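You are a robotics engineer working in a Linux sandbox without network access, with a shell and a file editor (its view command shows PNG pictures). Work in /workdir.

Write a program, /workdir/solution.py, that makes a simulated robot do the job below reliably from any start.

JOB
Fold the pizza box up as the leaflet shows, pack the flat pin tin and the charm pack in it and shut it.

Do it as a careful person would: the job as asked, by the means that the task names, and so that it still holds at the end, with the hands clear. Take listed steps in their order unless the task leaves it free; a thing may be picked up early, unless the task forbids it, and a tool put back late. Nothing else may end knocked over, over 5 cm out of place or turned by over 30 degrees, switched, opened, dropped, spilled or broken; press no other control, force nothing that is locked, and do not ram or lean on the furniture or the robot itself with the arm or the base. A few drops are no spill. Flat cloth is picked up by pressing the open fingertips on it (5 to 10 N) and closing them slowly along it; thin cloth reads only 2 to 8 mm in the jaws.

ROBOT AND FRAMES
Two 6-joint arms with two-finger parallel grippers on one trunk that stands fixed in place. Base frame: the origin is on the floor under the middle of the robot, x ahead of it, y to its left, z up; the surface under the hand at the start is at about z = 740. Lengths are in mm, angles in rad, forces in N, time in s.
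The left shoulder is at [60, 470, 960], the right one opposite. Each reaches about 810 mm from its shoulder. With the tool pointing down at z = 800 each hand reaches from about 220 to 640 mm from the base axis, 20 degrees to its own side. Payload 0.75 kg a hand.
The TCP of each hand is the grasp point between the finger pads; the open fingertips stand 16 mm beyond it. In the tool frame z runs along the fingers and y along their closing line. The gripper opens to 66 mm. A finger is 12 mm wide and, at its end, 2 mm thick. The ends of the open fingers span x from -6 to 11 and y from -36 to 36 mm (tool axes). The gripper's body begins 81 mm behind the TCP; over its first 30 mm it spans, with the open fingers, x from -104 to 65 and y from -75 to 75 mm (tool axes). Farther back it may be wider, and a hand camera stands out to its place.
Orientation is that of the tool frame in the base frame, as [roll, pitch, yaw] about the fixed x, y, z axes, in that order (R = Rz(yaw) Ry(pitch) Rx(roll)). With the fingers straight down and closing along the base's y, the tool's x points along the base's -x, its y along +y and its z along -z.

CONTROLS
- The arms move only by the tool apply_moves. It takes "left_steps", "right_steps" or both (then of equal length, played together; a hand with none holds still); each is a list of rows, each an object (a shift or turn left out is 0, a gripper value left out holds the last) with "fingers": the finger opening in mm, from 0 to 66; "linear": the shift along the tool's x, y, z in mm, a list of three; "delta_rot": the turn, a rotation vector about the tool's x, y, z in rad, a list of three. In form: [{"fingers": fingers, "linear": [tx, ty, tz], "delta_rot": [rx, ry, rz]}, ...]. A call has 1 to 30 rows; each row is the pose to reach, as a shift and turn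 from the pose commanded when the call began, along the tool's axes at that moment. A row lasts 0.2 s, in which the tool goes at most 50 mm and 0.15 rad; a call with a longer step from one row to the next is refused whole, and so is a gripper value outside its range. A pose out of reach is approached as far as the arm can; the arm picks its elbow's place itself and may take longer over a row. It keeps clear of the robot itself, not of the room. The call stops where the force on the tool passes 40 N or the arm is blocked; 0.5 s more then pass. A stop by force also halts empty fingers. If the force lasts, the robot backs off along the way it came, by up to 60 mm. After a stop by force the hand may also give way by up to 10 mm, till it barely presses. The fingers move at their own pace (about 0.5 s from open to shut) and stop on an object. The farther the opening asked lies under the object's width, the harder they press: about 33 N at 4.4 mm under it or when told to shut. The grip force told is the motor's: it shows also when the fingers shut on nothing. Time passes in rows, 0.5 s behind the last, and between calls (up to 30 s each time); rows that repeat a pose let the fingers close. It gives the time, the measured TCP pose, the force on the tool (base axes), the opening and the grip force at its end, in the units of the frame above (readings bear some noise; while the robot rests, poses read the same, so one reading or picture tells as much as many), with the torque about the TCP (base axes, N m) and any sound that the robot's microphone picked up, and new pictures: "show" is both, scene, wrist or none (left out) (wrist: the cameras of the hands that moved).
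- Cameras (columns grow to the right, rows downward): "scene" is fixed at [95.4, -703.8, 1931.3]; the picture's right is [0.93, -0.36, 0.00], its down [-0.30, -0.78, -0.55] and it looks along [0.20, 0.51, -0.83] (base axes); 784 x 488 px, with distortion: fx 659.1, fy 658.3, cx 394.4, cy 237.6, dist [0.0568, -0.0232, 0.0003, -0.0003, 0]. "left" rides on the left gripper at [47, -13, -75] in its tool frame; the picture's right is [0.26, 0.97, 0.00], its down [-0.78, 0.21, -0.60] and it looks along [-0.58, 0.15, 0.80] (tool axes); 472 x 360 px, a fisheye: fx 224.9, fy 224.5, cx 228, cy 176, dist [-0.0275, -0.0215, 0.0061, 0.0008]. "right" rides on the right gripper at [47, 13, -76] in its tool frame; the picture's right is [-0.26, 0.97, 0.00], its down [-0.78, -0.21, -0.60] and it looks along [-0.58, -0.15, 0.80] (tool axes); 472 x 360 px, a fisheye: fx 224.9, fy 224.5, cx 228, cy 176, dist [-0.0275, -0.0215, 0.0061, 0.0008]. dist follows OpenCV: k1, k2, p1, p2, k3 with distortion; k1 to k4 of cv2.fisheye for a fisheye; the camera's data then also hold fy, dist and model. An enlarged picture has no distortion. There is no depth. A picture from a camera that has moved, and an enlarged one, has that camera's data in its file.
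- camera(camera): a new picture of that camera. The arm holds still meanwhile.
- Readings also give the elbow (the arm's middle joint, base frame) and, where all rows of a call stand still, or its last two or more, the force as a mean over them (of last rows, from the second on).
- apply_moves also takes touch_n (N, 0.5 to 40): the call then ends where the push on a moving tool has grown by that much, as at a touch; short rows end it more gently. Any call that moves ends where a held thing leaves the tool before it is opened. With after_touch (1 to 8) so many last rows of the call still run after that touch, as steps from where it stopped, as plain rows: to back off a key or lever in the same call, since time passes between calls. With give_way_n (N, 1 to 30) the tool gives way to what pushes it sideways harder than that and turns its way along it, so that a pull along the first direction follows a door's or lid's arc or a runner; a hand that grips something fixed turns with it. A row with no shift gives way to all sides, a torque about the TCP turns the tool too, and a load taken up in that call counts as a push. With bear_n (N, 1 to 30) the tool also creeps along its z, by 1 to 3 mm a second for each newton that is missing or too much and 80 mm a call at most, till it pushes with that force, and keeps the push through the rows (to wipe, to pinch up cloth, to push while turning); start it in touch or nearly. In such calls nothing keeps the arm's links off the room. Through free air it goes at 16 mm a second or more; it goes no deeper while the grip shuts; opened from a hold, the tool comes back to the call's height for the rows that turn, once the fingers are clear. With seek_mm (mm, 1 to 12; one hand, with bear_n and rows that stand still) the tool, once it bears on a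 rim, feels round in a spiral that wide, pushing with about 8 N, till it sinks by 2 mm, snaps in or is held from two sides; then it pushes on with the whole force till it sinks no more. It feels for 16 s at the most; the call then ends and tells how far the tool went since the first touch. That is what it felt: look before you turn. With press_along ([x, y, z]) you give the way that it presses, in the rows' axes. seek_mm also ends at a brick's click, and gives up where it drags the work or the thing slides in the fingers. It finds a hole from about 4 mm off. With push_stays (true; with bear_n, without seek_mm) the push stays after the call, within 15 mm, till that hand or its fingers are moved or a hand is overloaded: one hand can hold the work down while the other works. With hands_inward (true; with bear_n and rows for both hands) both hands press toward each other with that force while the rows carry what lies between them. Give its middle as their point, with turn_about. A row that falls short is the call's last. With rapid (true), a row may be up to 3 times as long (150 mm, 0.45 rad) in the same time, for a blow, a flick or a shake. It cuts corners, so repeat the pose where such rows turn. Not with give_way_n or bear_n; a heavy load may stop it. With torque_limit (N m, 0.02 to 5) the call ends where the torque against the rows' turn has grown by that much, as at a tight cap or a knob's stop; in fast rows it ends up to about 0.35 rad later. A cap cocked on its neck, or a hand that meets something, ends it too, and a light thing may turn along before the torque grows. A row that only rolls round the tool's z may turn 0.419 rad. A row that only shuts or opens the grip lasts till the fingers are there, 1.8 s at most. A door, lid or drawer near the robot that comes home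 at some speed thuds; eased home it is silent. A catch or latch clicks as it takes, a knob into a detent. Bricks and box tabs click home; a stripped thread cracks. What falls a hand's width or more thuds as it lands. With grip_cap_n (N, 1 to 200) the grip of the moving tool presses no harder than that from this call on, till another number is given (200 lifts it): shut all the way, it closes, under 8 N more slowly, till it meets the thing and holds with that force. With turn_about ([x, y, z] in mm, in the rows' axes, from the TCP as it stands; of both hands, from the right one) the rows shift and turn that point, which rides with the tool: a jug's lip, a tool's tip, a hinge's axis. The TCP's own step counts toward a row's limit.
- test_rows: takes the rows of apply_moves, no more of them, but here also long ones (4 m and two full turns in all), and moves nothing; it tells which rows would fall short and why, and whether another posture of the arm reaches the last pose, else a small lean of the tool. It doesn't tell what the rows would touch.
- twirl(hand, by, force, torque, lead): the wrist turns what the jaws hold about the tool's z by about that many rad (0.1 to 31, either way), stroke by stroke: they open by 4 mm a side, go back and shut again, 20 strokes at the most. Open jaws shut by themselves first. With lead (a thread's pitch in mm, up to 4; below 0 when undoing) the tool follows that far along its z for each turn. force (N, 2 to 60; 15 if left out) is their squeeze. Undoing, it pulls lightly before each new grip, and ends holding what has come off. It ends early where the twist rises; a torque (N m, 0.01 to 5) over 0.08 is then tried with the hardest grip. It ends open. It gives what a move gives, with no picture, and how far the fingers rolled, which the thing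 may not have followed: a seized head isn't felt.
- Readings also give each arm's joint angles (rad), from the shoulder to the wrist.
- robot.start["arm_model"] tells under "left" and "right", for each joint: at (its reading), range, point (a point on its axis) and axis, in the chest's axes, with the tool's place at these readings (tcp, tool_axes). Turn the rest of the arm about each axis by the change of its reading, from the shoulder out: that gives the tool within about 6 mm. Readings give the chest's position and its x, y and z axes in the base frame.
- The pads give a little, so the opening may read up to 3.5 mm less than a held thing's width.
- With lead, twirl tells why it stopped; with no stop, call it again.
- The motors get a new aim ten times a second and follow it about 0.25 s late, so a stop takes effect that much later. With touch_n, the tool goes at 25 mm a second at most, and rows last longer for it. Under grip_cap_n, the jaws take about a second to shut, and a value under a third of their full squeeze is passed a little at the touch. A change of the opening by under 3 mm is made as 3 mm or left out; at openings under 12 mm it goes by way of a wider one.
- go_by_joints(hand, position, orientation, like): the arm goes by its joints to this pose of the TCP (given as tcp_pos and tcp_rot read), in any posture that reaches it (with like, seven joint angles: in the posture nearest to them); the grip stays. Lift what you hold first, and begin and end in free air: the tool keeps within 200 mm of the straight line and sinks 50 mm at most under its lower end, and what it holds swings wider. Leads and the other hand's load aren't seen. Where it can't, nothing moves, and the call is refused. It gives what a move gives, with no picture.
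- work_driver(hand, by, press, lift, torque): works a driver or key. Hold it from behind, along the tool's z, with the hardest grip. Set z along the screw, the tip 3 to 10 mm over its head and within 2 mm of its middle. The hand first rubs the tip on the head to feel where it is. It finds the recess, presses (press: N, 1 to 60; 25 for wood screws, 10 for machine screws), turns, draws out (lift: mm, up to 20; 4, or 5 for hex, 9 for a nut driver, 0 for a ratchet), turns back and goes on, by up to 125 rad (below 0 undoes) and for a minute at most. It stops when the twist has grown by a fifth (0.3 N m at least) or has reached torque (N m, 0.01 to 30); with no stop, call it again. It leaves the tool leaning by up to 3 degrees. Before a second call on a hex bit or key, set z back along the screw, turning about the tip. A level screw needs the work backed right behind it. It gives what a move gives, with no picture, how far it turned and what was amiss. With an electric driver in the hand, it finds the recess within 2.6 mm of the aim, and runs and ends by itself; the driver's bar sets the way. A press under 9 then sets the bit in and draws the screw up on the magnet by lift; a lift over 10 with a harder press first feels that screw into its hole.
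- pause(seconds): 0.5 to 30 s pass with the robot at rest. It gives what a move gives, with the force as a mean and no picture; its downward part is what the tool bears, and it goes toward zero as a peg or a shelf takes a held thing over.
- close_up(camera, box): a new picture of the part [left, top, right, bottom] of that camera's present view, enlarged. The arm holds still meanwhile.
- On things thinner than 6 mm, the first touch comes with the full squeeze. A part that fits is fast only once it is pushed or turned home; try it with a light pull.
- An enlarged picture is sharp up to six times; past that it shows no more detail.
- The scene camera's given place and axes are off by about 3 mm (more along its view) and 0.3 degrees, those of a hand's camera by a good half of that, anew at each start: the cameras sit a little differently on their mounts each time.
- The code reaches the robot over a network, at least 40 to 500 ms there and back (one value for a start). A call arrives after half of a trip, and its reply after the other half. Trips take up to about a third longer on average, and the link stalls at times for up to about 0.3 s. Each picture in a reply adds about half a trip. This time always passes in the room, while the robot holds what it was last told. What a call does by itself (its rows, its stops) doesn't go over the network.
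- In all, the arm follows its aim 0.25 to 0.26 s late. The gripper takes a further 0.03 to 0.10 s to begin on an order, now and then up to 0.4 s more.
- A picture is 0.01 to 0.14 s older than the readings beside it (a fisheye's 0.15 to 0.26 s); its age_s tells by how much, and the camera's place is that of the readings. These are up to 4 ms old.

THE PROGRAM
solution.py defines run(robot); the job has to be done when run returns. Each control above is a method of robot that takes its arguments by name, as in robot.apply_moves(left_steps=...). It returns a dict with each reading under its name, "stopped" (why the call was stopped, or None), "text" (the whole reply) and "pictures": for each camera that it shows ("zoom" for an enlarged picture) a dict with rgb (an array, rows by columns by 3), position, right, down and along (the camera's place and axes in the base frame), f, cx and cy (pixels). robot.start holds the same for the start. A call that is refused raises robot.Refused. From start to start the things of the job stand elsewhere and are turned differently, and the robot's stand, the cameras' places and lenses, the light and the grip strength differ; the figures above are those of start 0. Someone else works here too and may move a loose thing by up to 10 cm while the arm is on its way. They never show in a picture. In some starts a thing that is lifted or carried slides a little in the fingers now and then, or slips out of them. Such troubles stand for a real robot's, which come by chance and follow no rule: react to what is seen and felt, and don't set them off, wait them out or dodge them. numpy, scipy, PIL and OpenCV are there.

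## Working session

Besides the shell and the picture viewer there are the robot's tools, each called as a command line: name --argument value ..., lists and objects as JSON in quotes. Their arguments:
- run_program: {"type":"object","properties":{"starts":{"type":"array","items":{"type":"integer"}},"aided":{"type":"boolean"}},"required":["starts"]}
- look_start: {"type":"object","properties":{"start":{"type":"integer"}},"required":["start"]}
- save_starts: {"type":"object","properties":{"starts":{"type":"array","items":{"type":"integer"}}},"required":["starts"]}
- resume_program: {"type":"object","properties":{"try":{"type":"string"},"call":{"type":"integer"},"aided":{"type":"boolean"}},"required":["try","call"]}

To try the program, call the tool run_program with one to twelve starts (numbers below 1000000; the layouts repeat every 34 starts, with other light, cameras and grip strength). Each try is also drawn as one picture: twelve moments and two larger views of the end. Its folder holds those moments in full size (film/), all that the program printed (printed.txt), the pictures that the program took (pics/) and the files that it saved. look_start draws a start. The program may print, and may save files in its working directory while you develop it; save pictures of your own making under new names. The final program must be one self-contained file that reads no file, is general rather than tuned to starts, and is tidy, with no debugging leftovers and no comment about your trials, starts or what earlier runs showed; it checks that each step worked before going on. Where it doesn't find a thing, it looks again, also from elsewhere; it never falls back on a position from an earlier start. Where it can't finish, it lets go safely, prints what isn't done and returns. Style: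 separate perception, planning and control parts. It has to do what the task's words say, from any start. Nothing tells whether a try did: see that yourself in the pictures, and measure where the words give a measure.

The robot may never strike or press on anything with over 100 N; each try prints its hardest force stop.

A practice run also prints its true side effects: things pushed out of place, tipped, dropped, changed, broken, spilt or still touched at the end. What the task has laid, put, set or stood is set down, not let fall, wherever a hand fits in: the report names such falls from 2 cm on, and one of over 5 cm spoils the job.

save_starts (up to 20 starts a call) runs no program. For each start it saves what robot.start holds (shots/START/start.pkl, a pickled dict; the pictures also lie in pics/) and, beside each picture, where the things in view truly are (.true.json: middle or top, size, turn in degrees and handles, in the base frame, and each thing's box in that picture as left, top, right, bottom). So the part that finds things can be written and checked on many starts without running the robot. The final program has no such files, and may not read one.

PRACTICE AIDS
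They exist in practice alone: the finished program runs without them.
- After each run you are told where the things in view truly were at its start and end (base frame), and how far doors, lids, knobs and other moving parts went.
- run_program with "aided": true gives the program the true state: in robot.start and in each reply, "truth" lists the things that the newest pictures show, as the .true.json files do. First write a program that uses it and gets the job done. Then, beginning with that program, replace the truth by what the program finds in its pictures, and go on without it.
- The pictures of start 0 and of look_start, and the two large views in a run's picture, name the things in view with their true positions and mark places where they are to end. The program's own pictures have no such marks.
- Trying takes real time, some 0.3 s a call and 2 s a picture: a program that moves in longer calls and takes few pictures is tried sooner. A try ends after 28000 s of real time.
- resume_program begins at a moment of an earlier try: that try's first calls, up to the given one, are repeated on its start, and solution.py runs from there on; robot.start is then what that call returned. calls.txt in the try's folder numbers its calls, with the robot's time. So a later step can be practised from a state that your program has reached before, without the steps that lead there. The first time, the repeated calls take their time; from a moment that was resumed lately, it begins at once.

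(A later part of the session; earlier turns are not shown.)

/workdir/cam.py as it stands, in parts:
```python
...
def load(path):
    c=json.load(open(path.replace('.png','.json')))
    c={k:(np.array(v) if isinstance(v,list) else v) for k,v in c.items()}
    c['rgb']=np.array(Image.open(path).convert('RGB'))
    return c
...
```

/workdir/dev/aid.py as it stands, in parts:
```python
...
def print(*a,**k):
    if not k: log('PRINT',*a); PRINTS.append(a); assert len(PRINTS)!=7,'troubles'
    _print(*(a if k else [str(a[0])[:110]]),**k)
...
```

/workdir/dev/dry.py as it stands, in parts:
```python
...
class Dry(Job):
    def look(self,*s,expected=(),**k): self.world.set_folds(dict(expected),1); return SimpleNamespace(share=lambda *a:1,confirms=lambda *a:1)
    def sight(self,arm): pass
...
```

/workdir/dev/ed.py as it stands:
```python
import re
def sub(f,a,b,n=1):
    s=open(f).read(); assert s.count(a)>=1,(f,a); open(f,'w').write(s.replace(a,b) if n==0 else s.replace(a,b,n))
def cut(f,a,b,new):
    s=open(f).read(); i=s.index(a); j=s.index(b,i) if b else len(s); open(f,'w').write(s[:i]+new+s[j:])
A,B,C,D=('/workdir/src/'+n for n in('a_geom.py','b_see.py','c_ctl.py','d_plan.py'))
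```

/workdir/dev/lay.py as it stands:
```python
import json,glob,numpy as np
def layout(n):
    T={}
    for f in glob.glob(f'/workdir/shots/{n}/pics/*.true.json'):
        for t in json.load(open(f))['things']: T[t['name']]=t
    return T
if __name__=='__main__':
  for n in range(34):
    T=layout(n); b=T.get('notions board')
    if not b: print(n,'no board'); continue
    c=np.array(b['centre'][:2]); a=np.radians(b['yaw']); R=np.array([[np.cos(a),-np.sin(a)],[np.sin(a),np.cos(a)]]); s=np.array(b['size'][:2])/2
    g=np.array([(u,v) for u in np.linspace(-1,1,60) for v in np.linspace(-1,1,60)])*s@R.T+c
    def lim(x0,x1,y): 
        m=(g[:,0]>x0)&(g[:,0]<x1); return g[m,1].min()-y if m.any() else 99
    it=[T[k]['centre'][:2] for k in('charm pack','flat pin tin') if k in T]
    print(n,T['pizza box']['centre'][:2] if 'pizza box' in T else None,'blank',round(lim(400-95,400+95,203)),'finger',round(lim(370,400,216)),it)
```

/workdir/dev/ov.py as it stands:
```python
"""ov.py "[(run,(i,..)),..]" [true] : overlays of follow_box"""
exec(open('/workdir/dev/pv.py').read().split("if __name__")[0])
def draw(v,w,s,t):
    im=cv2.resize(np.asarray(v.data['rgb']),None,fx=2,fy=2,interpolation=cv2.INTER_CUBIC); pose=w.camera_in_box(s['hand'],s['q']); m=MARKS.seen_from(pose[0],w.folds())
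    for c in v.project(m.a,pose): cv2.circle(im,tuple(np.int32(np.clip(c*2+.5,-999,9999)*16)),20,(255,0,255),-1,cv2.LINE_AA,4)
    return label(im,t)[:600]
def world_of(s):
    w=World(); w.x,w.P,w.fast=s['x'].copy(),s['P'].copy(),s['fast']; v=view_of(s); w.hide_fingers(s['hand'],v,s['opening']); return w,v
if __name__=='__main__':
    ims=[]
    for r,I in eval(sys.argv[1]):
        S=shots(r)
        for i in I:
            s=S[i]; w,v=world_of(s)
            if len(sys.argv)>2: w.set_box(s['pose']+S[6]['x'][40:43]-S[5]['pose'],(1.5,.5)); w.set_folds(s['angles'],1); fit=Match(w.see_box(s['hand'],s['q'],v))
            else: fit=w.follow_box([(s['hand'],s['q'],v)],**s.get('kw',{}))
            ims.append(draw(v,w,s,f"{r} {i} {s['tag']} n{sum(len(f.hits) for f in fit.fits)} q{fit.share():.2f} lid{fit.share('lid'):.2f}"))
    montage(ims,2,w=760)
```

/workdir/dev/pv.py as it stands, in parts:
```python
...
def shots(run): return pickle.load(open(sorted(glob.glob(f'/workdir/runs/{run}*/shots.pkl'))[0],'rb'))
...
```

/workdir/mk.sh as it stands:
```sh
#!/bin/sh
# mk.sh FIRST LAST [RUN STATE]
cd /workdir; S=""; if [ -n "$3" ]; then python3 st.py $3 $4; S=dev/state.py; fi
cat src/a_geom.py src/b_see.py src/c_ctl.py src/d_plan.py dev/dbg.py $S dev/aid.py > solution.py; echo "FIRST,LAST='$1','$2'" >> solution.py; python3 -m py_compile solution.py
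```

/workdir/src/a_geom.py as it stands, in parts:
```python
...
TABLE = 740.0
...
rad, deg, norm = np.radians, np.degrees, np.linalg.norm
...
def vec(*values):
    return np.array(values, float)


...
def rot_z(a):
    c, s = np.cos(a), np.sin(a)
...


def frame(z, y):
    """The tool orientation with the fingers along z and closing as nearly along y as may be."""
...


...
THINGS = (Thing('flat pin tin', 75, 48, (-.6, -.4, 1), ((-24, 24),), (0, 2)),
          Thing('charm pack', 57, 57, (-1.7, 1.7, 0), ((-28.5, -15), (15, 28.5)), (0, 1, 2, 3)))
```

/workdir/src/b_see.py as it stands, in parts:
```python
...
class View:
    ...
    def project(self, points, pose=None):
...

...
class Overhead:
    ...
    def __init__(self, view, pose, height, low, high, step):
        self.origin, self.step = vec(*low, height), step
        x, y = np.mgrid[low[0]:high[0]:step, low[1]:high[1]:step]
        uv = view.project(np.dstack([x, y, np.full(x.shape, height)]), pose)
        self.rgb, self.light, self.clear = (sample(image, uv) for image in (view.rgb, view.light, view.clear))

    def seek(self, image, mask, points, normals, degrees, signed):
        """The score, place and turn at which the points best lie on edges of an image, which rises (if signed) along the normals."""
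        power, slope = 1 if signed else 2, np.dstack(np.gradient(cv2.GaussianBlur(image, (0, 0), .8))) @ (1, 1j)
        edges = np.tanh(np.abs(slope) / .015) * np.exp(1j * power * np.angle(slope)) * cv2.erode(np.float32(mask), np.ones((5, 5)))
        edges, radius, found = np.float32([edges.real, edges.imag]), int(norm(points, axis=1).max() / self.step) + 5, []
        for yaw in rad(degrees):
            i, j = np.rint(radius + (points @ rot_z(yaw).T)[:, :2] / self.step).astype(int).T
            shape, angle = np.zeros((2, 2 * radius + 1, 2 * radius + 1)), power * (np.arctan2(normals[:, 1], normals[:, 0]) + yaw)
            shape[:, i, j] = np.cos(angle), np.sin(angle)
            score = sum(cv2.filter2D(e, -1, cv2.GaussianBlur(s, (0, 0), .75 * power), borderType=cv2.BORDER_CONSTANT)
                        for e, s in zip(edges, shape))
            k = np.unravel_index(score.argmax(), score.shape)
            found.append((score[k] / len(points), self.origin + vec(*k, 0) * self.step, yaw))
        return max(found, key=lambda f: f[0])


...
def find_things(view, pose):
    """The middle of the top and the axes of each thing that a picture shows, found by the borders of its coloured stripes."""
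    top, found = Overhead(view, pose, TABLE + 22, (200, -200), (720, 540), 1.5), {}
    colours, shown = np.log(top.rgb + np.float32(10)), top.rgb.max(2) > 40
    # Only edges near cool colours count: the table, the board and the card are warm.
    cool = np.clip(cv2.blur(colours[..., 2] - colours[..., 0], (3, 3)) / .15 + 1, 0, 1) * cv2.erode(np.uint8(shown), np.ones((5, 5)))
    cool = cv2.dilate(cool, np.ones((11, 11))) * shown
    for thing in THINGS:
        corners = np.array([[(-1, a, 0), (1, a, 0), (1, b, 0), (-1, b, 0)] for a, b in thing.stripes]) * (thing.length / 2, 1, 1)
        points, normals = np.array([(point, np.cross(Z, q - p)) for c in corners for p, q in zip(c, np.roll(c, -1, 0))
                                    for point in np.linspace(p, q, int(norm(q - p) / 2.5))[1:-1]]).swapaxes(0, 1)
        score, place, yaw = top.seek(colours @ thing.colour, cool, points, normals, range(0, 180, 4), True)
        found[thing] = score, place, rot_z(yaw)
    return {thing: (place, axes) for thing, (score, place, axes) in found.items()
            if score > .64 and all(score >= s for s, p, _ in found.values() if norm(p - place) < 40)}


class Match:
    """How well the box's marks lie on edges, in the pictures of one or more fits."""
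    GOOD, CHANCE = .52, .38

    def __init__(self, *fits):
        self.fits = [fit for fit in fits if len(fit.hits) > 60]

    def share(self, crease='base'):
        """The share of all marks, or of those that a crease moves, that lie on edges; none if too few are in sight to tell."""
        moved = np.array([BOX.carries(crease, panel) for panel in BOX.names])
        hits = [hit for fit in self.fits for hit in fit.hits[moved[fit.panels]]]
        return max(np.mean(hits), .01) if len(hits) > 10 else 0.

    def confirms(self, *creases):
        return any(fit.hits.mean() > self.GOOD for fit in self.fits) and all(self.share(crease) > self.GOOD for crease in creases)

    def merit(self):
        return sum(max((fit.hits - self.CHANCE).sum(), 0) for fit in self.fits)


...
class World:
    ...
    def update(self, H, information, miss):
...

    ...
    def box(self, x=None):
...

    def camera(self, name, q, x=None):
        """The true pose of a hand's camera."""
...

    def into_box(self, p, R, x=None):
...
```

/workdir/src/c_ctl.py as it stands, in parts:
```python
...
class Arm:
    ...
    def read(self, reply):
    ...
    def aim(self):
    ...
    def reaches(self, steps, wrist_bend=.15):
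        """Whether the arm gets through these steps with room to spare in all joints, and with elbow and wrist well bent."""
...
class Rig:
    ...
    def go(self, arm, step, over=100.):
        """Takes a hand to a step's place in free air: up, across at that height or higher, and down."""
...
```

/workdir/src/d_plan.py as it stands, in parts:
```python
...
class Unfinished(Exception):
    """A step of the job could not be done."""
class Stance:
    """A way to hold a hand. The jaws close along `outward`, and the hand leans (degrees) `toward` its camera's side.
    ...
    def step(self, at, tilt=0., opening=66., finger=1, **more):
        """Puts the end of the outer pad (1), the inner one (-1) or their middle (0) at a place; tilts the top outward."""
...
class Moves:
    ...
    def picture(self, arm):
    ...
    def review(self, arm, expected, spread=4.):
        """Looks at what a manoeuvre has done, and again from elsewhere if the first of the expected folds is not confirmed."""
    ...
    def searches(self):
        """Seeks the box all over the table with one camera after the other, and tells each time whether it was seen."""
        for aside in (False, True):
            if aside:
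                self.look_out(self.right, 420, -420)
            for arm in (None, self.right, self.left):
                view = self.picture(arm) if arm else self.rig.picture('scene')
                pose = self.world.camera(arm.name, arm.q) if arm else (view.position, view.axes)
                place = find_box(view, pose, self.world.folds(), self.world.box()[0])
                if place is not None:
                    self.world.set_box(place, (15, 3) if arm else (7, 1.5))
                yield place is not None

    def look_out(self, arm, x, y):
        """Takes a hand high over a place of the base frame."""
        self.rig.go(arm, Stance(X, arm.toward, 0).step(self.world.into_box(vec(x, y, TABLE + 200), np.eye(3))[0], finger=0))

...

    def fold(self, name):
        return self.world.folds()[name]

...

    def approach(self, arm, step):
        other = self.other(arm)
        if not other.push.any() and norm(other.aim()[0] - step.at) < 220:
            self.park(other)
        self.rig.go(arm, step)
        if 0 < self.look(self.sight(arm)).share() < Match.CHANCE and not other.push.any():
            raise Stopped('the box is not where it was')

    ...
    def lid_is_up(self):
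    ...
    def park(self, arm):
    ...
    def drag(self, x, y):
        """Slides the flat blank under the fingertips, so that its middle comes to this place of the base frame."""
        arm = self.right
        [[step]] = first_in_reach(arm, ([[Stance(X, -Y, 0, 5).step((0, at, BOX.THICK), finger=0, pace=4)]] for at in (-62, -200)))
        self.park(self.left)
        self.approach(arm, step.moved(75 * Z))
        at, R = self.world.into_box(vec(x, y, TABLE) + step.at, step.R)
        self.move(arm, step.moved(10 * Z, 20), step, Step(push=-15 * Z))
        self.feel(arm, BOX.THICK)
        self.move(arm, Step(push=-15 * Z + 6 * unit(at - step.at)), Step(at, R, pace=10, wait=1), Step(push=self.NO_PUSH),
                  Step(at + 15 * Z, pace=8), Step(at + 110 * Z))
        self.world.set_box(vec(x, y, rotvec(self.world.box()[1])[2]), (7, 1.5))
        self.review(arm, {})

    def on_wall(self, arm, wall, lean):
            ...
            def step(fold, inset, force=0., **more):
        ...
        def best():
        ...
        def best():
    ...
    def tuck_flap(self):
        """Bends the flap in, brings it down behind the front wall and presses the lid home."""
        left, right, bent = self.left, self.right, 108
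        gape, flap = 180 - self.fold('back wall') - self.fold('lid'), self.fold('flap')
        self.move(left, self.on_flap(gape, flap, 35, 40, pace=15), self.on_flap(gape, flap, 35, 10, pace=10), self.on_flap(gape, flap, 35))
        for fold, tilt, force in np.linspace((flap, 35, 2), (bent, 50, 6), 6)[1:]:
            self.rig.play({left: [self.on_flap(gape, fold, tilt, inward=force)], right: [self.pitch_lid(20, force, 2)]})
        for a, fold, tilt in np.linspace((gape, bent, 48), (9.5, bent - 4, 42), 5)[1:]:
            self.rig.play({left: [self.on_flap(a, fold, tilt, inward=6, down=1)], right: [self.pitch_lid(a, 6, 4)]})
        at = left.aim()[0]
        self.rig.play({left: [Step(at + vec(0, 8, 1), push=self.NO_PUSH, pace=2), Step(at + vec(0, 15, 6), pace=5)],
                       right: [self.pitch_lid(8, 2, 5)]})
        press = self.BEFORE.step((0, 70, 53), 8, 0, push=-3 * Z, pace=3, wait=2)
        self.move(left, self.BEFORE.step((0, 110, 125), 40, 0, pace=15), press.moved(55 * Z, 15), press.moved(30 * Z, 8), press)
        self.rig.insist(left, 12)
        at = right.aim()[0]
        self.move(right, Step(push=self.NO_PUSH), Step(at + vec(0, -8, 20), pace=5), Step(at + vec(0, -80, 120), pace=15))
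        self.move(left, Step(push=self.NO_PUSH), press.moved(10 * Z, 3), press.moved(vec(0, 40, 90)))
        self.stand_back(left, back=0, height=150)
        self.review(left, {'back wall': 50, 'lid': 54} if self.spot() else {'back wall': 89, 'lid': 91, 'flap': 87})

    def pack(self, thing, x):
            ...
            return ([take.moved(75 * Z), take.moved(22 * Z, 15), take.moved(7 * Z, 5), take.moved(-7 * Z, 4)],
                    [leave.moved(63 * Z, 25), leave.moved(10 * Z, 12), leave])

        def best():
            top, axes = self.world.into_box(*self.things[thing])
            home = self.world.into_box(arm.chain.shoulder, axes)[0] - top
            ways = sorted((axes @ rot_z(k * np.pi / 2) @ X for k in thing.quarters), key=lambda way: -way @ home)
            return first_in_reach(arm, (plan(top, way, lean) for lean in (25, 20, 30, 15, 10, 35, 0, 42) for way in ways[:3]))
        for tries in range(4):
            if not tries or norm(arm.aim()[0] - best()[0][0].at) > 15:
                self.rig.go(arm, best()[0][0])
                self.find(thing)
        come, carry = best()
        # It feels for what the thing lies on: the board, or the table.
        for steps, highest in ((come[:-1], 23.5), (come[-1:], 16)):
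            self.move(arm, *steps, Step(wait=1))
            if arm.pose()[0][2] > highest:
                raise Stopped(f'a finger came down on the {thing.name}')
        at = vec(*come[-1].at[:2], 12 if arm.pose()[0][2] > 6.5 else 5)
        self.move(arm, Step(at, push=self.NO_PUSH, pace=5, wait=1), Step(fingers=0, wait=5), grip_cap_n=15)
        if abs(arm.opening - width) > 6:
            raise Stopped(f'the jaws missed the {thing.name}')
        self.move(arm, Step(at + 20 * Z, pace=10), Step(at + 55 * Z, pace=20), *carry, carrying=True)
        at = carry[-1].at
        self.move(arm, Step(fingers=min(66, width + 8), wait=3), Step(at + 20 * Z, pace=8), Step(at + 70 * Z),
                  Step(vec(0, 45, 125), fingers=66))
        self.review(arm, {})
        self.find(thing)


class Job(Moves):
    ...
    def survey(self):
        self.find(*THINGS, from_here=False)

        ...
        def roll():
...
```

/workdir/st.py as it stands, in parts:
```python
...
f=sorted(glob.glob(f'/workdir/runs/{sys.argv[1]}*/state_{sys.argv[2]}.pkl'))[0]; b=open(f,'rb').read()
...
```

View /workdir/m0.png

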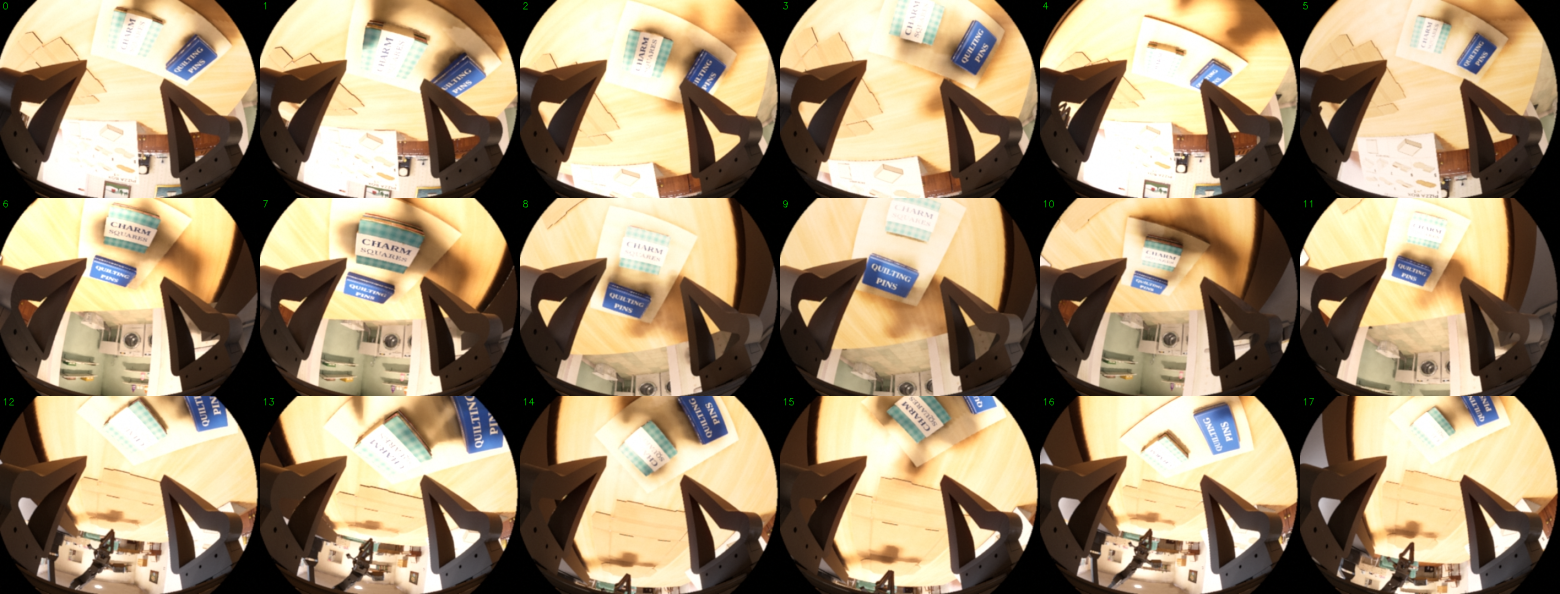

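```bash
cd /workdir && python3 - <<'EOF'
exec(open('/workdir/dev/ed.py').read())
cut(B,"    for thing in THINGS:\n        corners","class Match",'''
    def seek(thing):
        corners = np.array([[(-1, a, 0), (1, a, 0), (1, b, 0), (-1, b, 0)] for a, b in thing.stripes]) * (thing.length / 2, 1, 1)
        points, normals = np.array([(point, np.cross(Z, q - p)) for c in corners for p, q in zip(c, np.roll(c, -1, 0))
                                    for point in np.linspace(p, q, int(norm(q - p) / 2.5))[1:-1]]).swapaxes(0, 1)
        return top.seek(colours @ thing.colour, cool, points, normals, range(0, 180, 4), True)
    for thing, (score, place, yaw) in sorted(((thing, seek(thing)) for thing in THINGS), key=lambda f: -f[1][0]):
        if any(norm(taken - place) < 50 for taken, _ in found.values()):
            score, place, yaw = seek(thing)
        if score > .64:
            found[thing] = place, rot_z(yaw)
            cool *= (np.abs((top.places - place) @ rot_z(yaw))[..., :2] > vec(thing.length, thing.width) / 2 + 3).any(2)
    return found


''')
sub(B,"""        self.origin, self.step = vec(*low, height), step
        x, y = np.mgrid[low[0]:high[0]:step, low[1]:high[1]:step]
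        uv = view.project(np.dstack([x, y, np.full(x.shape, height)]), pose)
""","""        x, y = np.mgrid[low[0]:high[0]:step, low[1]:high[1]:step]
        self.places, self.step = np.dstack([x, y, np.full(x.shape, height)]), step
        uv = view.project(self.places, pose)
""")
sub(B,"self.origin + vec(*k, 0) * self.step","self.places[k]")
cut(D,"    def look_out(","    def fold(self, name)",'''    def lookout(self, arm, x, y, height=200., lean=0.):
        """The step that takes a hand over a place of the base frame."""
        return Stance(X, arm.toward, lean).step(self.world.into_box(vec(x, y, TABLE + height), np.eye(3))[0], finger=0)

    def spot(self, arm):
        """Notes and gives the things that a hand's camera sees."""
        seen = find_things(self.picture(arm), self.world.camera(arm.name, arm.q))
        self.things.update(seen)
        return seen

    def tour(self, near):
        """Takes the hands from one lookout to the next. Low over a thing, a hand's shade brings out colours that glare bleaches."""
        left = self.left
        lookouts = ([(left, *place) for place in self.LOOKOUTS] + [(left, x, y, 90) for y in range(150, 400, 80) for x in range(290, 540, 80)]
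                    + [(self.right, 380, 20, 200, 20), (self.right, 300, 60, 200, 20)] * (not self.lid_is_up()))
        if near is not None:
            yield left
            lookouts[:0] = (left, *near[:2], 86), (left, *near[:2], 110, 15)
        for arm, *place in lookouts:
            if arm.reaches([self.lookout(arm, *place)]):
                self.rig.go(arm, self.lookout(arm, *place))
                yield arm

    def find(self, *things, near=None):
        """Looks for things; where their place is about known, first from where the left hand is and from over that place."""
        for arm in self.tour(near):
            seen = self.spot(arm)
            things = [thing for thing in things if thing not in seen]
            if not things:
                return
        raise Unfinished(f'find the {things[0].name}')

''')
sub(D,"self.look_out(self.right, 420, -420)","self.rig.go(self.right, self.lookout(self.right, 420, -420))")
sub(D,"if self.spot() else","if self.spot(left) else")
sub(D,"self.find(*THINGS, from_here=False)","self.find(*THINGS)\n        self.park(self.right)")
cut(D,"        for tries in range(4):\n            if not tries","        # It feels for",'''        come, carry = best()
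        for _ in range(4):
            above = come[0]
            self.rig.go(arm, above)
            self.find(thing, near=self.things[thing][0])
            come, carry = best()
            if norm(come[0].at - above.at) < 15:
                break
        self.rig.go(arm, come[0], over=0)
''')
sub(D,"""        self.review(arm, {})
        self.find(thing)""","""        self.review(arm, {})
        self.find(thing, near=self.world.box()[0] + at)""")
EOF
cat dev/dry.py | cut -c1-200 | head -30; python3 dev/dry.py | tail -5
```

```text
import sys,os,pickle,json,glob; os.chdir('/tmp'); exec(open('/workdir/solution.py').read()); exec(open('/workdir/dev/lay.py').read().split("if __name__")[0])
class Fake:
    Refused=KeyError; start=pickle.load(open('/workdir/shots/22/start.pkl','rb'))
WORST={}; SING={}
def fplay(self,plans,**kw):
    tag=next((f.function for f in inspect.stack(0)[1:] if f.function not in ('move','play','go','approach')),'')
    for a,steps in plans.items():
        for s in steps:
            q0=a.goal; rows=a.rows([s]); a.command=rows[-1][:2]; WORST['rows']=WORST.get('rows',0)+len(rows)
            c=a.chain.inverse(*a.command,a.goal)
            if a.goal[2]<.6 or (c<Chain.LOW+.03).any() or (c>Chain.HIGH-.015).any(): _print('  LIMIT',tag,a.name,a.aim()[0],a.goal.round(2).tolist())
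            for r in rows:
                q=a.chain.inverse(r[0],r[1]); g=q[4]*(np.cos(q[3])+.5*abs(np.sin(q[3]))); SING[tag,a.name]=min(SING.get((tag,a.name),9),g)
            WORST[tag,a.name]=min(WORST.get((tag,a.name),9),a.goal[2])
        a.q=a.goal; a.opening=max(a.fingers,GRIP[0]); self.clicks+=1
Rig.play=fplay; GRIP=[2.2]
Rig.insist=Rig.sync=lambda *a: None
class Dry(Job):
    def look(self,*s,expected=(),**k): self.world.set_folds(dict(expected),1); return SimpleNamespace(share=lambda *a:1,confirms=lambda *a:1)
    def sight(self,arm): pass
    def feel(self,*a): pass
    def find(self,*thing,from_here=True): pass
    def spot(self): return {}
    def pack(self,thing,x):
        GRIP[0]=thing.width; super().pack(thing,x); GRIP[0]=2.2; self.things[thing]=self.world.box()
    def recover(self): raise Unfinished('recover')
def things(n):
    T=layout(n); return {t:(vec(*T[t.name]['centre']),rot_z(rad(T[t.name]['yaw']))) for t in THINGS}
if __name__=='__main__':
    job=Dry(Fake()); job.world.set_box(vec(440,-40,0),(1,1)); job.things=things(4); job.park(job.left); job.park(job.right)Traceback (most recent call last):
  File "/workdir/dev/dry.py", line 34, in <module>
    getattr(job,name)()
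    ~~~~~~~~~~~~~~~~~^^
  File "<string>", line 1847, in survey
  File "<string>", line 1796, in picture
  File "<string>", line 985, in picture
  File "<string>", line 901, in picture
  File "<string>", line 1738, in call
  File "<string>", line 816, in call
AttributeError: 'Fake' object has no attribute 'camera'
```

```bash
cd /workdir && python3 - <<'EOF'
exec(open('/workdir/dev/ed.py').read())
sub(D,"""    def approach(self, arm, step):
        other = self.other(arm)
        if not other.push.any() and norm(other.aim()[0] - step.at) < 220:
            self.park(other)
        self.rig.go(arm, step)
        if 0 < self.look(self.sight(arm)).share() < Match.CHANCE and not other.push.any():""","""    def go(self, arm, step):
        other = self.other(arm)
        if not other.push.any() and norm((other.aim()[0] - step.at)[:2]) < 215:
            self.park(other)
        self.rig.go(arm, step)

    def approach(self, arm, step):
        self.go(arm, step)
        if 0 < self.look(self.sight(arm)).share() < Match.CHANCE and not self.other(arm).push.any():""")
sub(D,"self.rig.go(arm, self.lookout(arm, *place))","self.go(arm, self.lookout(arm, *place))")
sub('/workdir/dev/dry.py',"from_here=True","near=None"); sub('/workdir/dev/dry.py',"def spot(self)","def spot(self,arm)")
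EOF
./mk.sh calibrate finish; python3 dev/dry.py | tail -4 | cut -c1-200
cat > dev/t17.py <<'EOF'
import os; os.environ['OMP_NUM_THREADS']=os.environ['OPENBLAS_NUM_THREADS']='1'
exec(open('/workdir/dev/ov.py').read().split("if __name__==")[0]); cv2.setNumThreads(1)
def run(d):
    S=pickle.load(open(d+'/shots.pkl','rb')); out=[]; n=0
    for i,s in enumerate(S):
        if s['tag']!='spot': continue
        w,v=world_of(s); f=find_things(v,w.camera(s['hand'],s['q']))
        for t,(p,R) in f.items():
            T=s['truth'].get(t.name); n+=1
            if T is None or norm((p-T['centre'])[:2])>8: out.append((i,t.name,p.round().tolist(),T and T['centre']))
    return d,n,out
import multiprocessing as mp
with mp.Pool(2) as p: print(*p.map(run,[d for r in sys.argv[1].split(',') for d in sorted(glob.glob(f'runs/{r}*'))]),sep='\n')
EOF
python3 dev/t17.py 134,136,140
```

```text
('runs/134_start32', 2, [])
('runs/134_start33', 8, [])
('runs/134_start35', 8, [])
('runs/134_start36', 12, [])
('runs/134_start37', 9, [])
('runs/134_start38', 8, [])
('runs/136_start39', 9, [(62, 'flat pin tin', [370.0, -36.0, 762.0], [369.0, -47.0, 751.0])])
('runs/136_start40', 9, [])
('runs/136_start41', 8, [])
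('runs/136_start42', 8, [])
('runs/136_start43', 8, [])
('runs/136_start44', 9, [])
('runs/136_start52', 4, [])
('runs/136_start60', 8, [])
('runs/140_start52', 33, [])Traceback (most recent call last):
  File "/workdir/dev/dry.py", line 31, in <module>
    for p in job.LOOKOUTS: job.look_out(job.left,*p)
                           ^^^^^^^^^^^^
AttributeError: 'Dry' object has no attribute 'look_out'. Did you mean: 'lookout'?
```

```bash
cd /workdir && sed -i 's/for p in job.LOOKOUTS: job.look_out(job.left,\*p)/_print([a.name[0] for a in job.tour(vec(400,200,0))])/' dev/dry.py && python3 dev/dry.py | cut -c1-200 | head -5
```

```text
['l', 'l', 'l', 'l', 'l', 'l', 'l', 'l', 'l', 'l', 'l', 'l', 'l', 'l', 'l', 'l', 'l', 'l', 'l', 'l', 'l', 'l', 'l', 'l', 'l', 'l', 'r', 'r']Traceback (most recent call last):
  File "/workdir/dev/dry.py", line 32, in <module>
    job.look_out(job.right,420,-420)
    ^^^^^^^^^^^^
AttributeError: 'Dry' object has no attribute 'look_out'. Did you mean: 'lookout'?
```

run_program --starts '[52,1039,1018,1042,1037,1041]' --aided true

```text
start 52: the program ran to its end; ended at 851 s after 379 calls; force stops 0; side effects: none; picture: runs/141_start52/film.png
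truly, at the start (base frame, mm): pizza box middle [390.0, -140.0, 741.0], turned 180.0 degrees; flat pin tin middle [393.0, 244.0, 756.0], turned 137.0 degrees; pizza box inside top [390.0, -142.0, 743.0], turned 180.0 degrees; charm pack middle [334.0, 171.0, 756.0], turned 146.0 degrees; notions board middle [364.0, 207.0, 744.0], turned 141.0 degrees; pizza box inner wall middle [390.0, 36.0, 741.0], turned to 0.0 degrees (shut 90.0, open 0.0); pizza box wall top middle [390.0, 9.0, 741.0], turned to -0.0 degrees (shut 90.0, open 0.0); pizza box right side middle [274.0, -140.0, 741.0], turned to 0.0 degrees (shut 90.0, open 0.0); pizza box front wall middle [390.0, -19.0, 741.0], turned to -0.0 degrees (shut 90.0, open 0.0); pizza box right back ear middle [274.0, -261.0, 741.0], turned to 0.0 degrees (shut 90.0, open 0.0); pizza box back wall middle [390.0, -262.0, 741.0], turned to -0.0 degrees (shut 90.0, open 0.0); pizza box right front ear middle [274.0, -18.0, 741.0], turned to -0.0 degrees (shut 90.0, open 0.0); pizza box left front ear middle [506.0, -18.0, 741.0], turned to -0.0 degrees (shut 90.0, open 0.0); pizza box left side middle [506.0, -140.0, 741.0], turned to 0.0 degrees (shut 90.0, open 0.0); pizza box left back ear middle [506.0, -261.0, 741.0], turned to 0.0 degrees (shut 90.0, open 0.0); pizza box right lid wing middle [284.0, -381.0, 741.0], turned to 0.0 degrees (shut 90.0, open 0.0)
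truly, at the end (base frame, mm): notions board middle [366.0, 204.0, 744.0], turned 141.0 degrees; pizza box wall top middle [399.0, 48.0, 790.0], turned to 93.7 degrees (shut 90.0, open 0.0); pizza box front wall middle [399.0, 52.0, 766.0], turned to 89.4 degrees (shut 90.0, open 0.0); pizza box inner wall middle [399.0, 45.0, 766.0], turned to 85.4 degrees (shut 90.0, open 0.0); pizza box lid flap middle [399.0, 40.0, 768.0], turned to 86.3 degrees (shut 90.0, open 0.0); pizza box lid middle [399.0, -52.0, 789.0], turned to 93.4 degrees (shut 90.0, open 0.0); pizza box right side middle [308.0, -45.0, 766.0], turned to 89.7 degrees (shut 90.0, open 0.0); pizza box right lid wing middle [313.0, -49.0, 770.0], turned to 93.7 degrees (shut 90.0, open 0.0); pizza box back wall middle [399.0, -143.0, 766.0], turned to 87.5 degrees (shut 90.0, open 0.0); pizza box left side middle [490.0, -45.0, 766.0], turned to 91.4 degrees (shut 90.0, open 0.0)
truly, parts that move: pizza box inner wall turns from 90 (shut) to 0 (open) degrees: 0 at the start, 0 to 108.9 on the way, 85.4 at the end; pizza box wall top turns from 90 (shut) to 0 (open) degrees: -0 at the start, -0 to 97.4 on the way, 93.7 at the end; pizza box right side turns from 90 (shut) to 0 (open) degrees: 0 at the start, 0 to 150 on the way, 89.7 at the end; pizza box front wall turns from 90 (shut) to 0 (open) degrees: -0 at the start, -0 to 90.5 on the way, 89.4 at the end; pizza box right back ear turns from 90 (shut) to 0 (open) degrees: 0 at the start, -32 to 163.3 on the way, 89.4 at the end; pizza box back wall turns from 90 (shut) to 0 (open) degrees: -0 at the start, -0 to 90.5 on the way, 87.5 at the end; pizza box right front ear turns from 90 (shut) to 0 (open) degrees: -0 at the start, -31.6 to 162.2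 on the way, 89.6 at the end; pizza box left front ear turns from 90 (shut) to 0 (open) degrees: -0 at the start, -50.6 to 167.1 on the way, 89.6 at the end

start 1039: the program ran to its end; ended at 857 s after 440 calls; force stops 0; side effects: none; picture: runs/141_start1039/film.png
truly, at the start (base frame, mm): pizza box middle [440.0, -140.0, 741.0], turned 180.0 degrees; flat pin tin middle [403.0, 229.0, 756.0], turned -120.0 degrees; pizza box inside top [440.0, -142.0, 743.0], turned 180.0 degrees; charm pack middle [487.0, 188.0, 756.0], turned -111.0 degrees; pizza box right side middle [324.0, -140.0, 741.0], turned to 0.0 degrees (shut 90.0, open 0.0); pizza box right front ear middle [324.0, -18.0, 741.0], turned to -0.0 degrees (shut 90.0, open 0.0); notions board middle [445.0, 209.0, 744.0], turned -116.0 degrees; pizza box inner wall middle [440.0, 36.0, 741.0], turned to 0.0 degrees (shut 90.0, open 0.0); pizza box wall top middle [440.0, 9.0, 741.0], turned to -0.0 degrees (shut 90.0, open 0.0); pizza box right back ear middle [324.0, -261.0, 741.0], turned to 0.0 degrees (shut 90.0, open 0.0); pizza box front wall middle [440.0, -19.0, 741.0], turned to -0.0 degrees (shut 90.0, open 0.0); pizza box back wall middle [440.0, -262.0, 741.0], turned to -0.0 degrees (shut 90.0, open 0.0); pizza box left side middle [556.0, -140.0, 741.0], turned to 0.0 degrees (shut 90.0, open 0.0); pizza box left front ear middle [556.0, -18.0, 741.0], turned to -0.0 degrees (shut 90.0, open 0.0); pizza box right lid wing middle [334.0, -381.0, 741.0], turned to 0.0 degrees (shut 90.0, open 0.0); pizza box left back ear middle [556.0, -261.0, 741.0], turned to 0.0 degrees (shut 90.0, open 0.0)
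truly, at the end (base frame, mm): pizza box middle [406.0, -45.0, 741.0], turned 180.0 degrees; flat pin tin middle [367.0, -46.0, 751.0], turned -90.0 degrees; pizza box inside top [406.0, -47.0, 743.0], turned 180.0 degrees; charm pack middle [437.0, -46.0, 751.0], turned 179.0 degrees; pizza box lid flap middle [405.0, -335.0, 886.0], turned to 55.5 degrees (shut 90.0, open 0.0); pizza box lid middle [406.0, -262.0, 813.0], turned to 15.6 degrees (shut 90.0, open 0.0); notions board middle [445.0, 209.0, 744.0], turned -116.0 degrees; pizza box right lid wing middle [320.0, -253.0, 830.0], turned to 92.8 degrees (shut 90.0, open 0.0); pizza box left lid wing middle [491.0, -253.0, 830.0], turned to 94.4 degrees (shut 90.0, open 0.0); pizza box back wall middle [406.0, -165.0, 750.0], turned to 20.5 degrees (shut 90.0, open 0.0); pizza box right back ear middle [342.0, -139.0, 766.0], turned to 88.0 degrees (shut 90.0, open 0.0); pizza box left back ear middle [470.0, -140.0, 766.0], turned to 85.9 degrees (shut 90.0, open 0.0); pizza box wall top middle [406.0, 48.0, 790.0], turned to 94.5 degrees (shut 90.0, open 0.0); pizza box front wall middle [406.0, 52.0, 766.0], turned to 89.5 degrees (shut 90.0, open 0.0); pizza box inner wall middle [406.0, 45.0, 766.0], turned to 84.7 degrees (shut 90.0, open 0.0); pizza box right side middle [314.0, -45.0, 766.0], turned to 89.7 degrees (shut 90.0, open 0.0)
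truly, parts that move: pizza box right side turns from 90 (shut) to 0 (open) degrees: 0 at the start, -0.3 to 152.9 on the way, 89.7 at the end; pizza box right front ear turns from 90 (shut) to 0 (open) degrees: -0 at the start, -43 to 164.5 on the way, 89.6 at the end; pizza box inner wall turns from 90 (shut) to 0 (open) degrees: 0 at the start, 0 to 109.9 on the way, 84.7 at the end; pizza box wall top turns from 90 (shut) to 0 (open) degrees: -0 at the start, -0 to 97.4 on the way, 94.5 at the end; pizza box right back ear turns from 90 (shut) to 0 (open) degrees: 0 at the start, -43.4 to 163.8 on the way, 88 at the end; pizza box front wall turns from 90 (shut) to 0 (open) degrees: -0 at the start, -0 to 90.5 on the way, 89.5 at the end; pizza box back wall turns from 90 (shut) to 0 (open) degrees: -0 at the start, -0 to 64.8 on the way, 20.5 at the end; pizza box left side turns from 90 (shut) to 0 (open) degrees: 0 at the start, 0 to 152.6 on the way, 90.4 at the end
Trying again to pack the charm pack: a finger came down on the charm pack
ind the {things[0].name}')
<run_path>.Unfinished: find the charm pack

start 1018: the program ran to its end; ended at 740 s after 347 calls; force stops 0; side effects: none; picture: runs/141_start1018/film.png
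truly, at the start (base frame, mm): pizza box middle [390.0, -90.0, 741.0], turned -180.0 degrees; flat pin tin middle [443.0, 258.0, 756.0], turned 75.0 degrees; pizza box inside top [390.0, -92.0, 743.0], turned -180.0 degrees; charm pack middle [351.0, 275.0, 756.0], turned 84.0 degrees; pizza box right side middle [274.0, -90.0, 741.0], turned to 0.0 degrees (shut 90.0, open 0.0); pizza box back wall middle [390.0, -212.0, 741.0], turned to -0.0 degrees (shut 90.0, open 0.0); pizza box right back ear middle [274.0, -211.0, 741.0], turned to 0.0 degrees (shut 90.0, open 0.0); pizza box front wall middle [390.0, 31.0, 741.0], turned to -0.0 degrees (shut 90.0, open 0.0); pizza box right front ear middle [274.0, 32.0, 741.0], turned to -0.0 degrees (shut 90.0, open 0.0); pizza box wall top middle [390.0, 59.0, 741.0], turned to -0.0 degrees (shut 90.0, open 0.0); pizza box left side middle [506.0, -90.0, 741.0], turned to 0.0 degrees (shut 90.0, open 0.0); pizza box inner wall middle [390.0, 86.0, 741.0], turned to 0.0 degrees (shut 90.0, open 0.0); pizza box left back ear middle [506.0, -211.0, 741.0], turned to 0.0 degrees (shut 90.0, open 0.0); pizza box left front ear middle [506.0, 32.0, 741.0], turned to -0.0 degrees (shut 90.0, open 0.0); notions board middle [397.0, 267.0, 744.0], turned 79.0 degrees; pizza box lid middle [390.0, -328.0, 741.0], turned to 0.0 degrees (shut 90.0, open 0.0)
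truly, at the end (base frame, mm): notions board middle [400.0, 265.0, 744.0], turned 79.0 degrees; pizza box wall top middle [400.0, 49.0, 790.0], turned to 92.8 degrees (shut 90.0, open 0.0); pizza box front wall middle [400.0, 52.0, 766.0], turned to 89.4 degrees (shut 90.0, open 0.0); pizza box inner wall middle [400.0, 45.0, 766.0], turned to 86.3 degrees (shut 90.0, open 0.0); pizza box lid flap middle [400.0, 40.0, 768.0], turned to 86.5 degrees (shut 90.0, open 0.0); pizza box lid middle [400.0, -52.0, 789.0], turned to 93.2 degrees (shut 90.0, open 0.0); pizza box right side middle [309.0, -45.0, 766.0], turned to 89.6 degrees (shut 90.0, open 0.0); pizza box right lid wing middle [314.0, -49.0, 770.0], turned to 93.2 degrees (shut 90.0, open 0.0); pizza box back wall middle [401.0, -142.0, 766.0], turned to 87.5 degrees (shut 90.0, open 0.0); pizza box left side middle [492.0, -45.0, 766.0], turned to 90.1 degrees (shut 90.0, open 0.0)
truly, parts that move: pizza box right side turns from 90 (shut) to 0 (open) degrees: 0 at the start, 0 to 150.2 on the way, 89.6 at the end; pizza box back wall turns from 90 (shut) to 0 (open) degrees: -0 at the start, -0 to 90.5 on the way, 87.5 at the end; pizza box right back ear turns from 90 (shut) to 0 (open) degrees: 0 at the start, -32.2 to 161.6 on the way, 89.4 at the end; pizza box front wall turns from 90 (shut) to 0 (open) degrees: -0 at the start, -0 to 90.5 on the way, 89.4 at the end; pizza box right front ear turns from 90 (shut) to 0 (open) degrees: -0 at the start, -31.9 to 162.1 on the way, 89.6 at the end; pizza box wall top turns from 90 (shut) to 0 (open) degrees: -0 at the start, -0 to 97.3 on the way, 92.8 at the end; pizza box left side turns from 90 (shut) to 0 (open) degrees: 0 at the start, 0 to 154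 on the way, 90.1 at the end; pizza box inner wall turns from 90 (shut) to 0 (open) degrees: 0 at the start, 0 to 110.7 on the way, 86.3 at the end

start 1042: the program ran to its end; ended at 1018 s after 425 calls; force stops 0; side effects: none; picture: runs/141_start1042/film.png
truly, at the start (base frame, mm): pizza box middle [440.0, -40.0, 741.0], turned 180.0 degrees; flat pin tin middle [493.0, 300.0, 756.0], turned -125.0 degrees; pizza box inside top [440.0, -42.0, 743.0], turned 180.0 degrees; charm pack middle [574.0, 252.0, 756.0], turned -116.0 degrees; pizza box right side middle [324.0, -40.0, 741.0], turned to 0.0 degrees (shut 90.0, open 0.0); pizza box right front ear middle [324.0, 82.0, 741.0], turned to -0.0 degrees (shut 90.0, open 0.0); pizza box inner wall middle [440.0, 136.0, 741.0], turned to 0.0 degrees (shut 90.0, open 0.0); pizza box right back ear middle [324.0, -161.0, 741.0], turned to 0.0 degrees (shut 90.0, open 0.0); notions board middle [533.0, 276.0, 744.0], turned -121.0 degrees; pizza box wall top middle [440.0, 109.0, 741.0], turned to -0.0 degrees (shut 90.0, open 0.0); pizza box front wall middle [440.0, 81.0, 741.0], turned to -0.0 degrees (shut 90.0, open 0.0); pizza box back wall middle [440.0, -162.0, 741.0], turned to -0.0 degrees (shut 90.0, open 0.0); pizza box left front ear middle [556.0, 82.0, 741.0], turned to -0.0 degrees (shut 90.0, open 0.0); pizza box right lid wing middle [334.0, -281.0, 741.0], turned to 0.0 degrees (shut 90.0, open 0.0); pizza box left side middle [556.0, -40.0, 741.0], turned to 0.0 degrees (shut 90.0, open 0.0); pizza box lid middle [440.0, -278.0, 741.0], turned to 0.0 degrees (shut 90.0, open 0.0)
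truly, at the end (base frame, mm): pizza box wall top middle [400.0, 53.0, 790.0], turned to 93.6 degrees (shut 90.0, open 0.0); pizza box front wall middle [400.0, 56.0, 766.0], turned to 89.4 degrees (shut 90.0, open 0.0); pizza box inner wall middle [400.0, 49.0, 766.0], turned to 85.6 degrees (shut 90.0, open 0.0); pizza box lid flap middle [400.0, 45.0, 768.0], turned to 86.5 degrees (shut 90.0, open 0.0); notions board middle [535.0, 276.0, 744.0], turned -121.0 degrees; pizza box lid middle [401.0, -48.0, 789.0], turned to 93.2 degrees (shut 90.0, open 0.0); pizza box right side middle [309.0, -41.0, 766.0], turned to 89.7 degrees (shut 90.0, open 0.0); pizza box right lid wing middle [316.0, -45.0, 770.0], turned to 94.8 degrees (shut 90.0, open 0.0); pizza box left side middle [492.0, -40.0, 766.0], turned to 91.3 degrees (shut 90.0, open 0.0); pizza box back wall middle [402.0, -138.0, 766.0], turned to 87.5 degrees (shut 90.0, open 0.0)
truly, parts that move: pizza box right side turns from 90 (shut) to 0 (open) degrees: 0 at the start, -0.2 to 153.2 on the way, 89.7 at the end; pizza box right front ear turns from 90 (shut) to 0 (open) degrees: -0 at the start, -44.1 to 163.7 on the way, 89.6 at the end; pizza box inner wall turns from 90 (shut) to 0 (open) degrees: 0 at the start, 0 to 111.4 on the way, 85.6 at the end; pizza box right back ear turns from 90 (shut) to 0 (open) degrees: 0 at the start, -44.5 to 163.2 on the way, 90 at the end; pizza box wall top turns from 90 (shut) to 0 (open) degrees: -0 at the start, -0 to 97.5 on the way, 93.6 at the end; pizza box front wall turns from 90 (shut) to 0 (open) degrees: -0 at the start, -0.1 to 90.5 on the way, 89.4 at the end; pizza box back wall turns from 90 (shut) to 0 (open) degrees: -0 at the start,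 -0 to 90.5 on the way, 87.5 at the end; pizza box left front ear turns from 90 (shut) to 0 (open) degrees: -0 at the start, -38.2 to 161.9 on the way, 89.6 at the end
Trying again to lift the lid: the box does not look as it should
Trying again to pack the flat pin tin: stopped in row 7 (left hand): the held thing left the tool; the command

start 1037: the program ran to its end; ended at 738 s after 364 calls; force stops 0; side effects: none; picture: runs/141_start1037/film.png
truly, at the start (base frame, mm): pizza box middle [390.0, -90.0, 741.0], turned -180.0 degrees; flat pin tin middle [416.0, 234.0, 756.0], turned 15.0 degrees; pizza box inside top [390.0, -92.0, 743.0], turned -180.0 degrees; charm pack middle [386.0, 323.0, 756.0], turned 24.0 degrees; notions board middle [401.0, 278.0, 744.0], turned 19.0 degrees; pizza box right side middle [274.0, -90.0, 741.0], turned to 0.0 degrees (shut 90.0, open 0.0); pizza box right front ear middle [274.0, 32.0, 741.0], turned to -0.0 degrees (shut 90.0, open 0.0); pizza box inner wall middle [390.0, 86.0, 741.0], turned to 0.0 degrees (shut 90.0, open 0.0); pizza box front wall middle [390.0, 31.0, 741.0], turned to -0.0 degrees (shut 90.0, open 0.0); pizza box wall top middle [390.0, 59.0, 741.0], turned to -0.0 degrees (shut 90.0, open 0.0); pizza box right back ear middle [274.0, -211.0, 741.0], turned to 0.0 degrees (shut 90.0, open 0.0); pizza box back wall middle [390.0, -212.0, 741.0], turned to -0.0 degrees (shut 90.0, open 0.0); pizza box left front ear middle [506.0, 32.0, 741.0], turned to -0.0 degrees (shut 90.0, open 0.0); pizza box left side middle [506.0, -90.0, 741.0], turned to 0.0 degrees (shut 90.0, open 0.0); pizza box left back ear middle [506.0, -211.0, 741.0], turned to 0.0 degrees (shut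 90.0, open 0.0); pizza box right lid wing middle [284.0, -331.0, 741.0], turned to 0.0 degrees (shut 90.0, open 0.0)
truly, at the end (base frame, mm): notions board middle [402.0, 278.0, 744.0], turned 19.0 degrees; pizza box wall top middle [403.0, 57.0, 791.0], turned to 87.1 degrees (shut 90.0, open 0.0); pizza box front wall middle [403.0, 60.0, 766.0], turned to 89.4 degrees (shut 90.0, open 0.0); pizza box inner wall middle [403.0, 53.0, 767.0], turned to 92.1 degrees (shut 90.0, open 0.0); pizza box lid flap middle [403.0, 48.0, 766.0], turned to 85.8 degrees (shut 90.0, open 0.0); pizza box lid middle [400.0, -44.0, 788.0], turned to 93.9 degrees (shut 90.0, open 0.0); pizza box right side middle [309.0, -35.0, 766.0], turned to 89.5 degrees (shut 90.0, open 0.0); pizza box right lid wing middle [314.0, -39.0, 769.0], turned to 92.6 degrees (shut 90.0, open 0.0); pizza box left side middle [492.0, -39.0, 766.0], turned to 89.5 degrees (shut 90.0, open 0.0); pizza box back wall middle [398.0, -134.0, 766.0], turned to 87.5 degrees (shut 90.0, open 0.0); pizza box leaflet middle [700.0, -59.0, 873.0], turned -72.0 degrees
truly, parts that move: pizza box right side turns from 90 (shut) to 0 (open) degrees: 0 at the start, 0 to 149.8 on the way, 89.5 at the end; pizza box right front ear turns from 90 (shut) to 0 (open) degrees: -0 at the start, -30.6 to 160.9 on the way, 89.6 at the end; pizza box inner wall turns from 90 (shut) to 0 (open) degrees: 0 at the start, 0 to 110 on the way, 92.1 at the end; pizza box front wall turns from 90 (shut) to 0 (open) degrees: -0 at the start, -0 to 90.7 on the way, 89.4 at the end; pizza box wall top turns from 90 (shut) to 0 (open) degrees: -0 at the start, -0 to 87.3 on the way, 87.1 at the end; pizza box right back ear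 turns from 90 (shut) to 0 (open) degrees: 0 at the start, -30.9 to 161.5 on the way, 89.6 at the end; pizza box back wall turns from 90 (shut) to 0 (open) degrees: -0 at the start, -0.4 to 90.5 on the way, 87.5 at the end; pizza box left front ear turns from 90 (shut) to 0 (open) degrees: -0 at the start, -40.5 to 165.3 on the way, 89.6 at the end
Trying again to fold the front wall and latch it: the top of the front wall did not come down on the ears

start 1041: the program ran to its end; ended at 823 s after 357 calls; force stops 0; side effects: none; picture: runs/141_start1041/film.png
truly, at the start (base frame, mm): pizza box middle [390.0, -140.0, 741.0], turned 180.0 degrees; flat pin tin middle [457.0, 183.0, 756.0], turned -13.0 degrees; pizza box inside top [390.0, -142.0, 743.0], turned 180.0 degrees; charm pack middle [472.0, 276.0, 756.0], turned -4.0 degrees; pizza box back wall middle [390.0, -262.0, 741.0], turned to -0.0 degrees (shut 90.0, open 0.0); pizza box right side middle [274.0, -140.0, 741.0], turned to 0.0 degrees (shut 90.0, open 0.0); pizza box left side middle [506.0, -140.0, 741.0], turned to 0.0 degrees (shut 90.0, open 0.0); pizza box right back ear middle [274.0, -261.0, 741.0], turned to 0.0 degrees (shut 90.0, open 0.0); pizza box front wall middle [390.0, -19.0, 741.0], turned to -0.0 degrees (shut 90.0, open 0.0); pizza box left back ear middle [506.0, -261.0, 741.0], turned to 0.0 degrees (shut 90.0, open 0.0); pizza box wall top middle [390.0, 9.0, 741.0], turned to -0.0 degrees (shut 90.0, open 0.0); pizza box right front ear middle [274.0, -18.0, 741.0], turned to -0.0 degrees (shut 90.0, open 0.0); pizza box left front ear middle [506.0, -18.0, 741.0], turned to -0.0 degrees (shut 90.0, open 0.0); pizza box inner wall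 middle [390.0, 36.0, 741.0], turned to 0.0 degrees (shut 90.0, open 0.0); pizza box lid middle [390.0, -378.0, 741.0], turned to 0.0 degrees (shut 90.0, open 0.0); pizza box right lid wing middle [284.0, -381.0, 741.0], turned to 0.0 degrees (shut 90.0, open 0.0)
truly, at the end (base frame, mm): notions board middle [467.0, 227.0, 744.0], turned -9.0 degrees; pizza box wall top middle [400.0, 56.0, 790.0], turned to 94.0 degrees (shut 90.0, open 0.0); pizza box front wall middle [400.0, 59.0, 766.0], turned to 89.4 degrees (shut 90.0, open 0.0); pizza box inner wall middle [401.0, 52.0, 766.0], turned to 85.2 degrees (shut 90.0, open 0.0); pizza box lid flap middle [401.0, 47.0, 768.0], turned to 86.5 degrees (shut 90.0, open 0.0); pizza box lid middle [403.0, -45.0, 789.0], turned to 93.2 degrees (shut 90.0, open 0.0); pizza box right side middle [311.0, -40.0, 766.0], turned to 89.7 degrees (shut 90.0, open 0.0); pizza box right lid wing middle [317.0, -44.0, 770.0], turned to 93.8 degrees (shut 90.0, open 0.0); pizza box left side middle [494.0, -36.0, 766.0], turned to 90.7 degrees (shut 90.0, open 0.0); pizza box back wall middle [404.0, -136.0, 766.0], turned to 87.5 degrees (shut 90.0, open 0.0); pizza box right back ear middle [340.0, -133.0, 766.0], turned to 89.4 degrees (shut 90.0, open 0.0)
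truly, parts that move: pizza box back wall turns from 90 (shut) to 0 (open) degrees: -0 at the start, -0 to 90.5 on the way, 87.5 at the end; pizza box right side turns from 90 (shut) to 0 (open) degrees: 0 at the start, 0 to 150.5 on the way, 89.7 at the end; pizza box left side turns from 90 (shut) to 0 (open) degrees: 0 at the start, 0 to 152.9 on the way, 90.7 at the end; pizza box right back ear turns from 90 (shut) to 0 (open) degrees: 0 at the start, -34 to 161.3 on the way, 89.4 at the end; pizza box front wall turns from 90 (shut) to 0 (open) degrees: -0 at the start, -0 to 90.5 on the way, 89.4 at the end; pizza box left back ear turns from 90 (shut) to 0 (open) degrees: 0 at the start, -42.9 to 163.6 on the way, 89.5 at the end; pizza box wall top turns from 90 (shut) to 0 (open) degrees: -0 at the start, -0 to 97.3 on the way, 94 at the end; pizza box right front ear turns from 90 (shut) to 0 (open) degrees: -0 at the start, -33.6 to 159.9 on the way, 89.6 at the end
```

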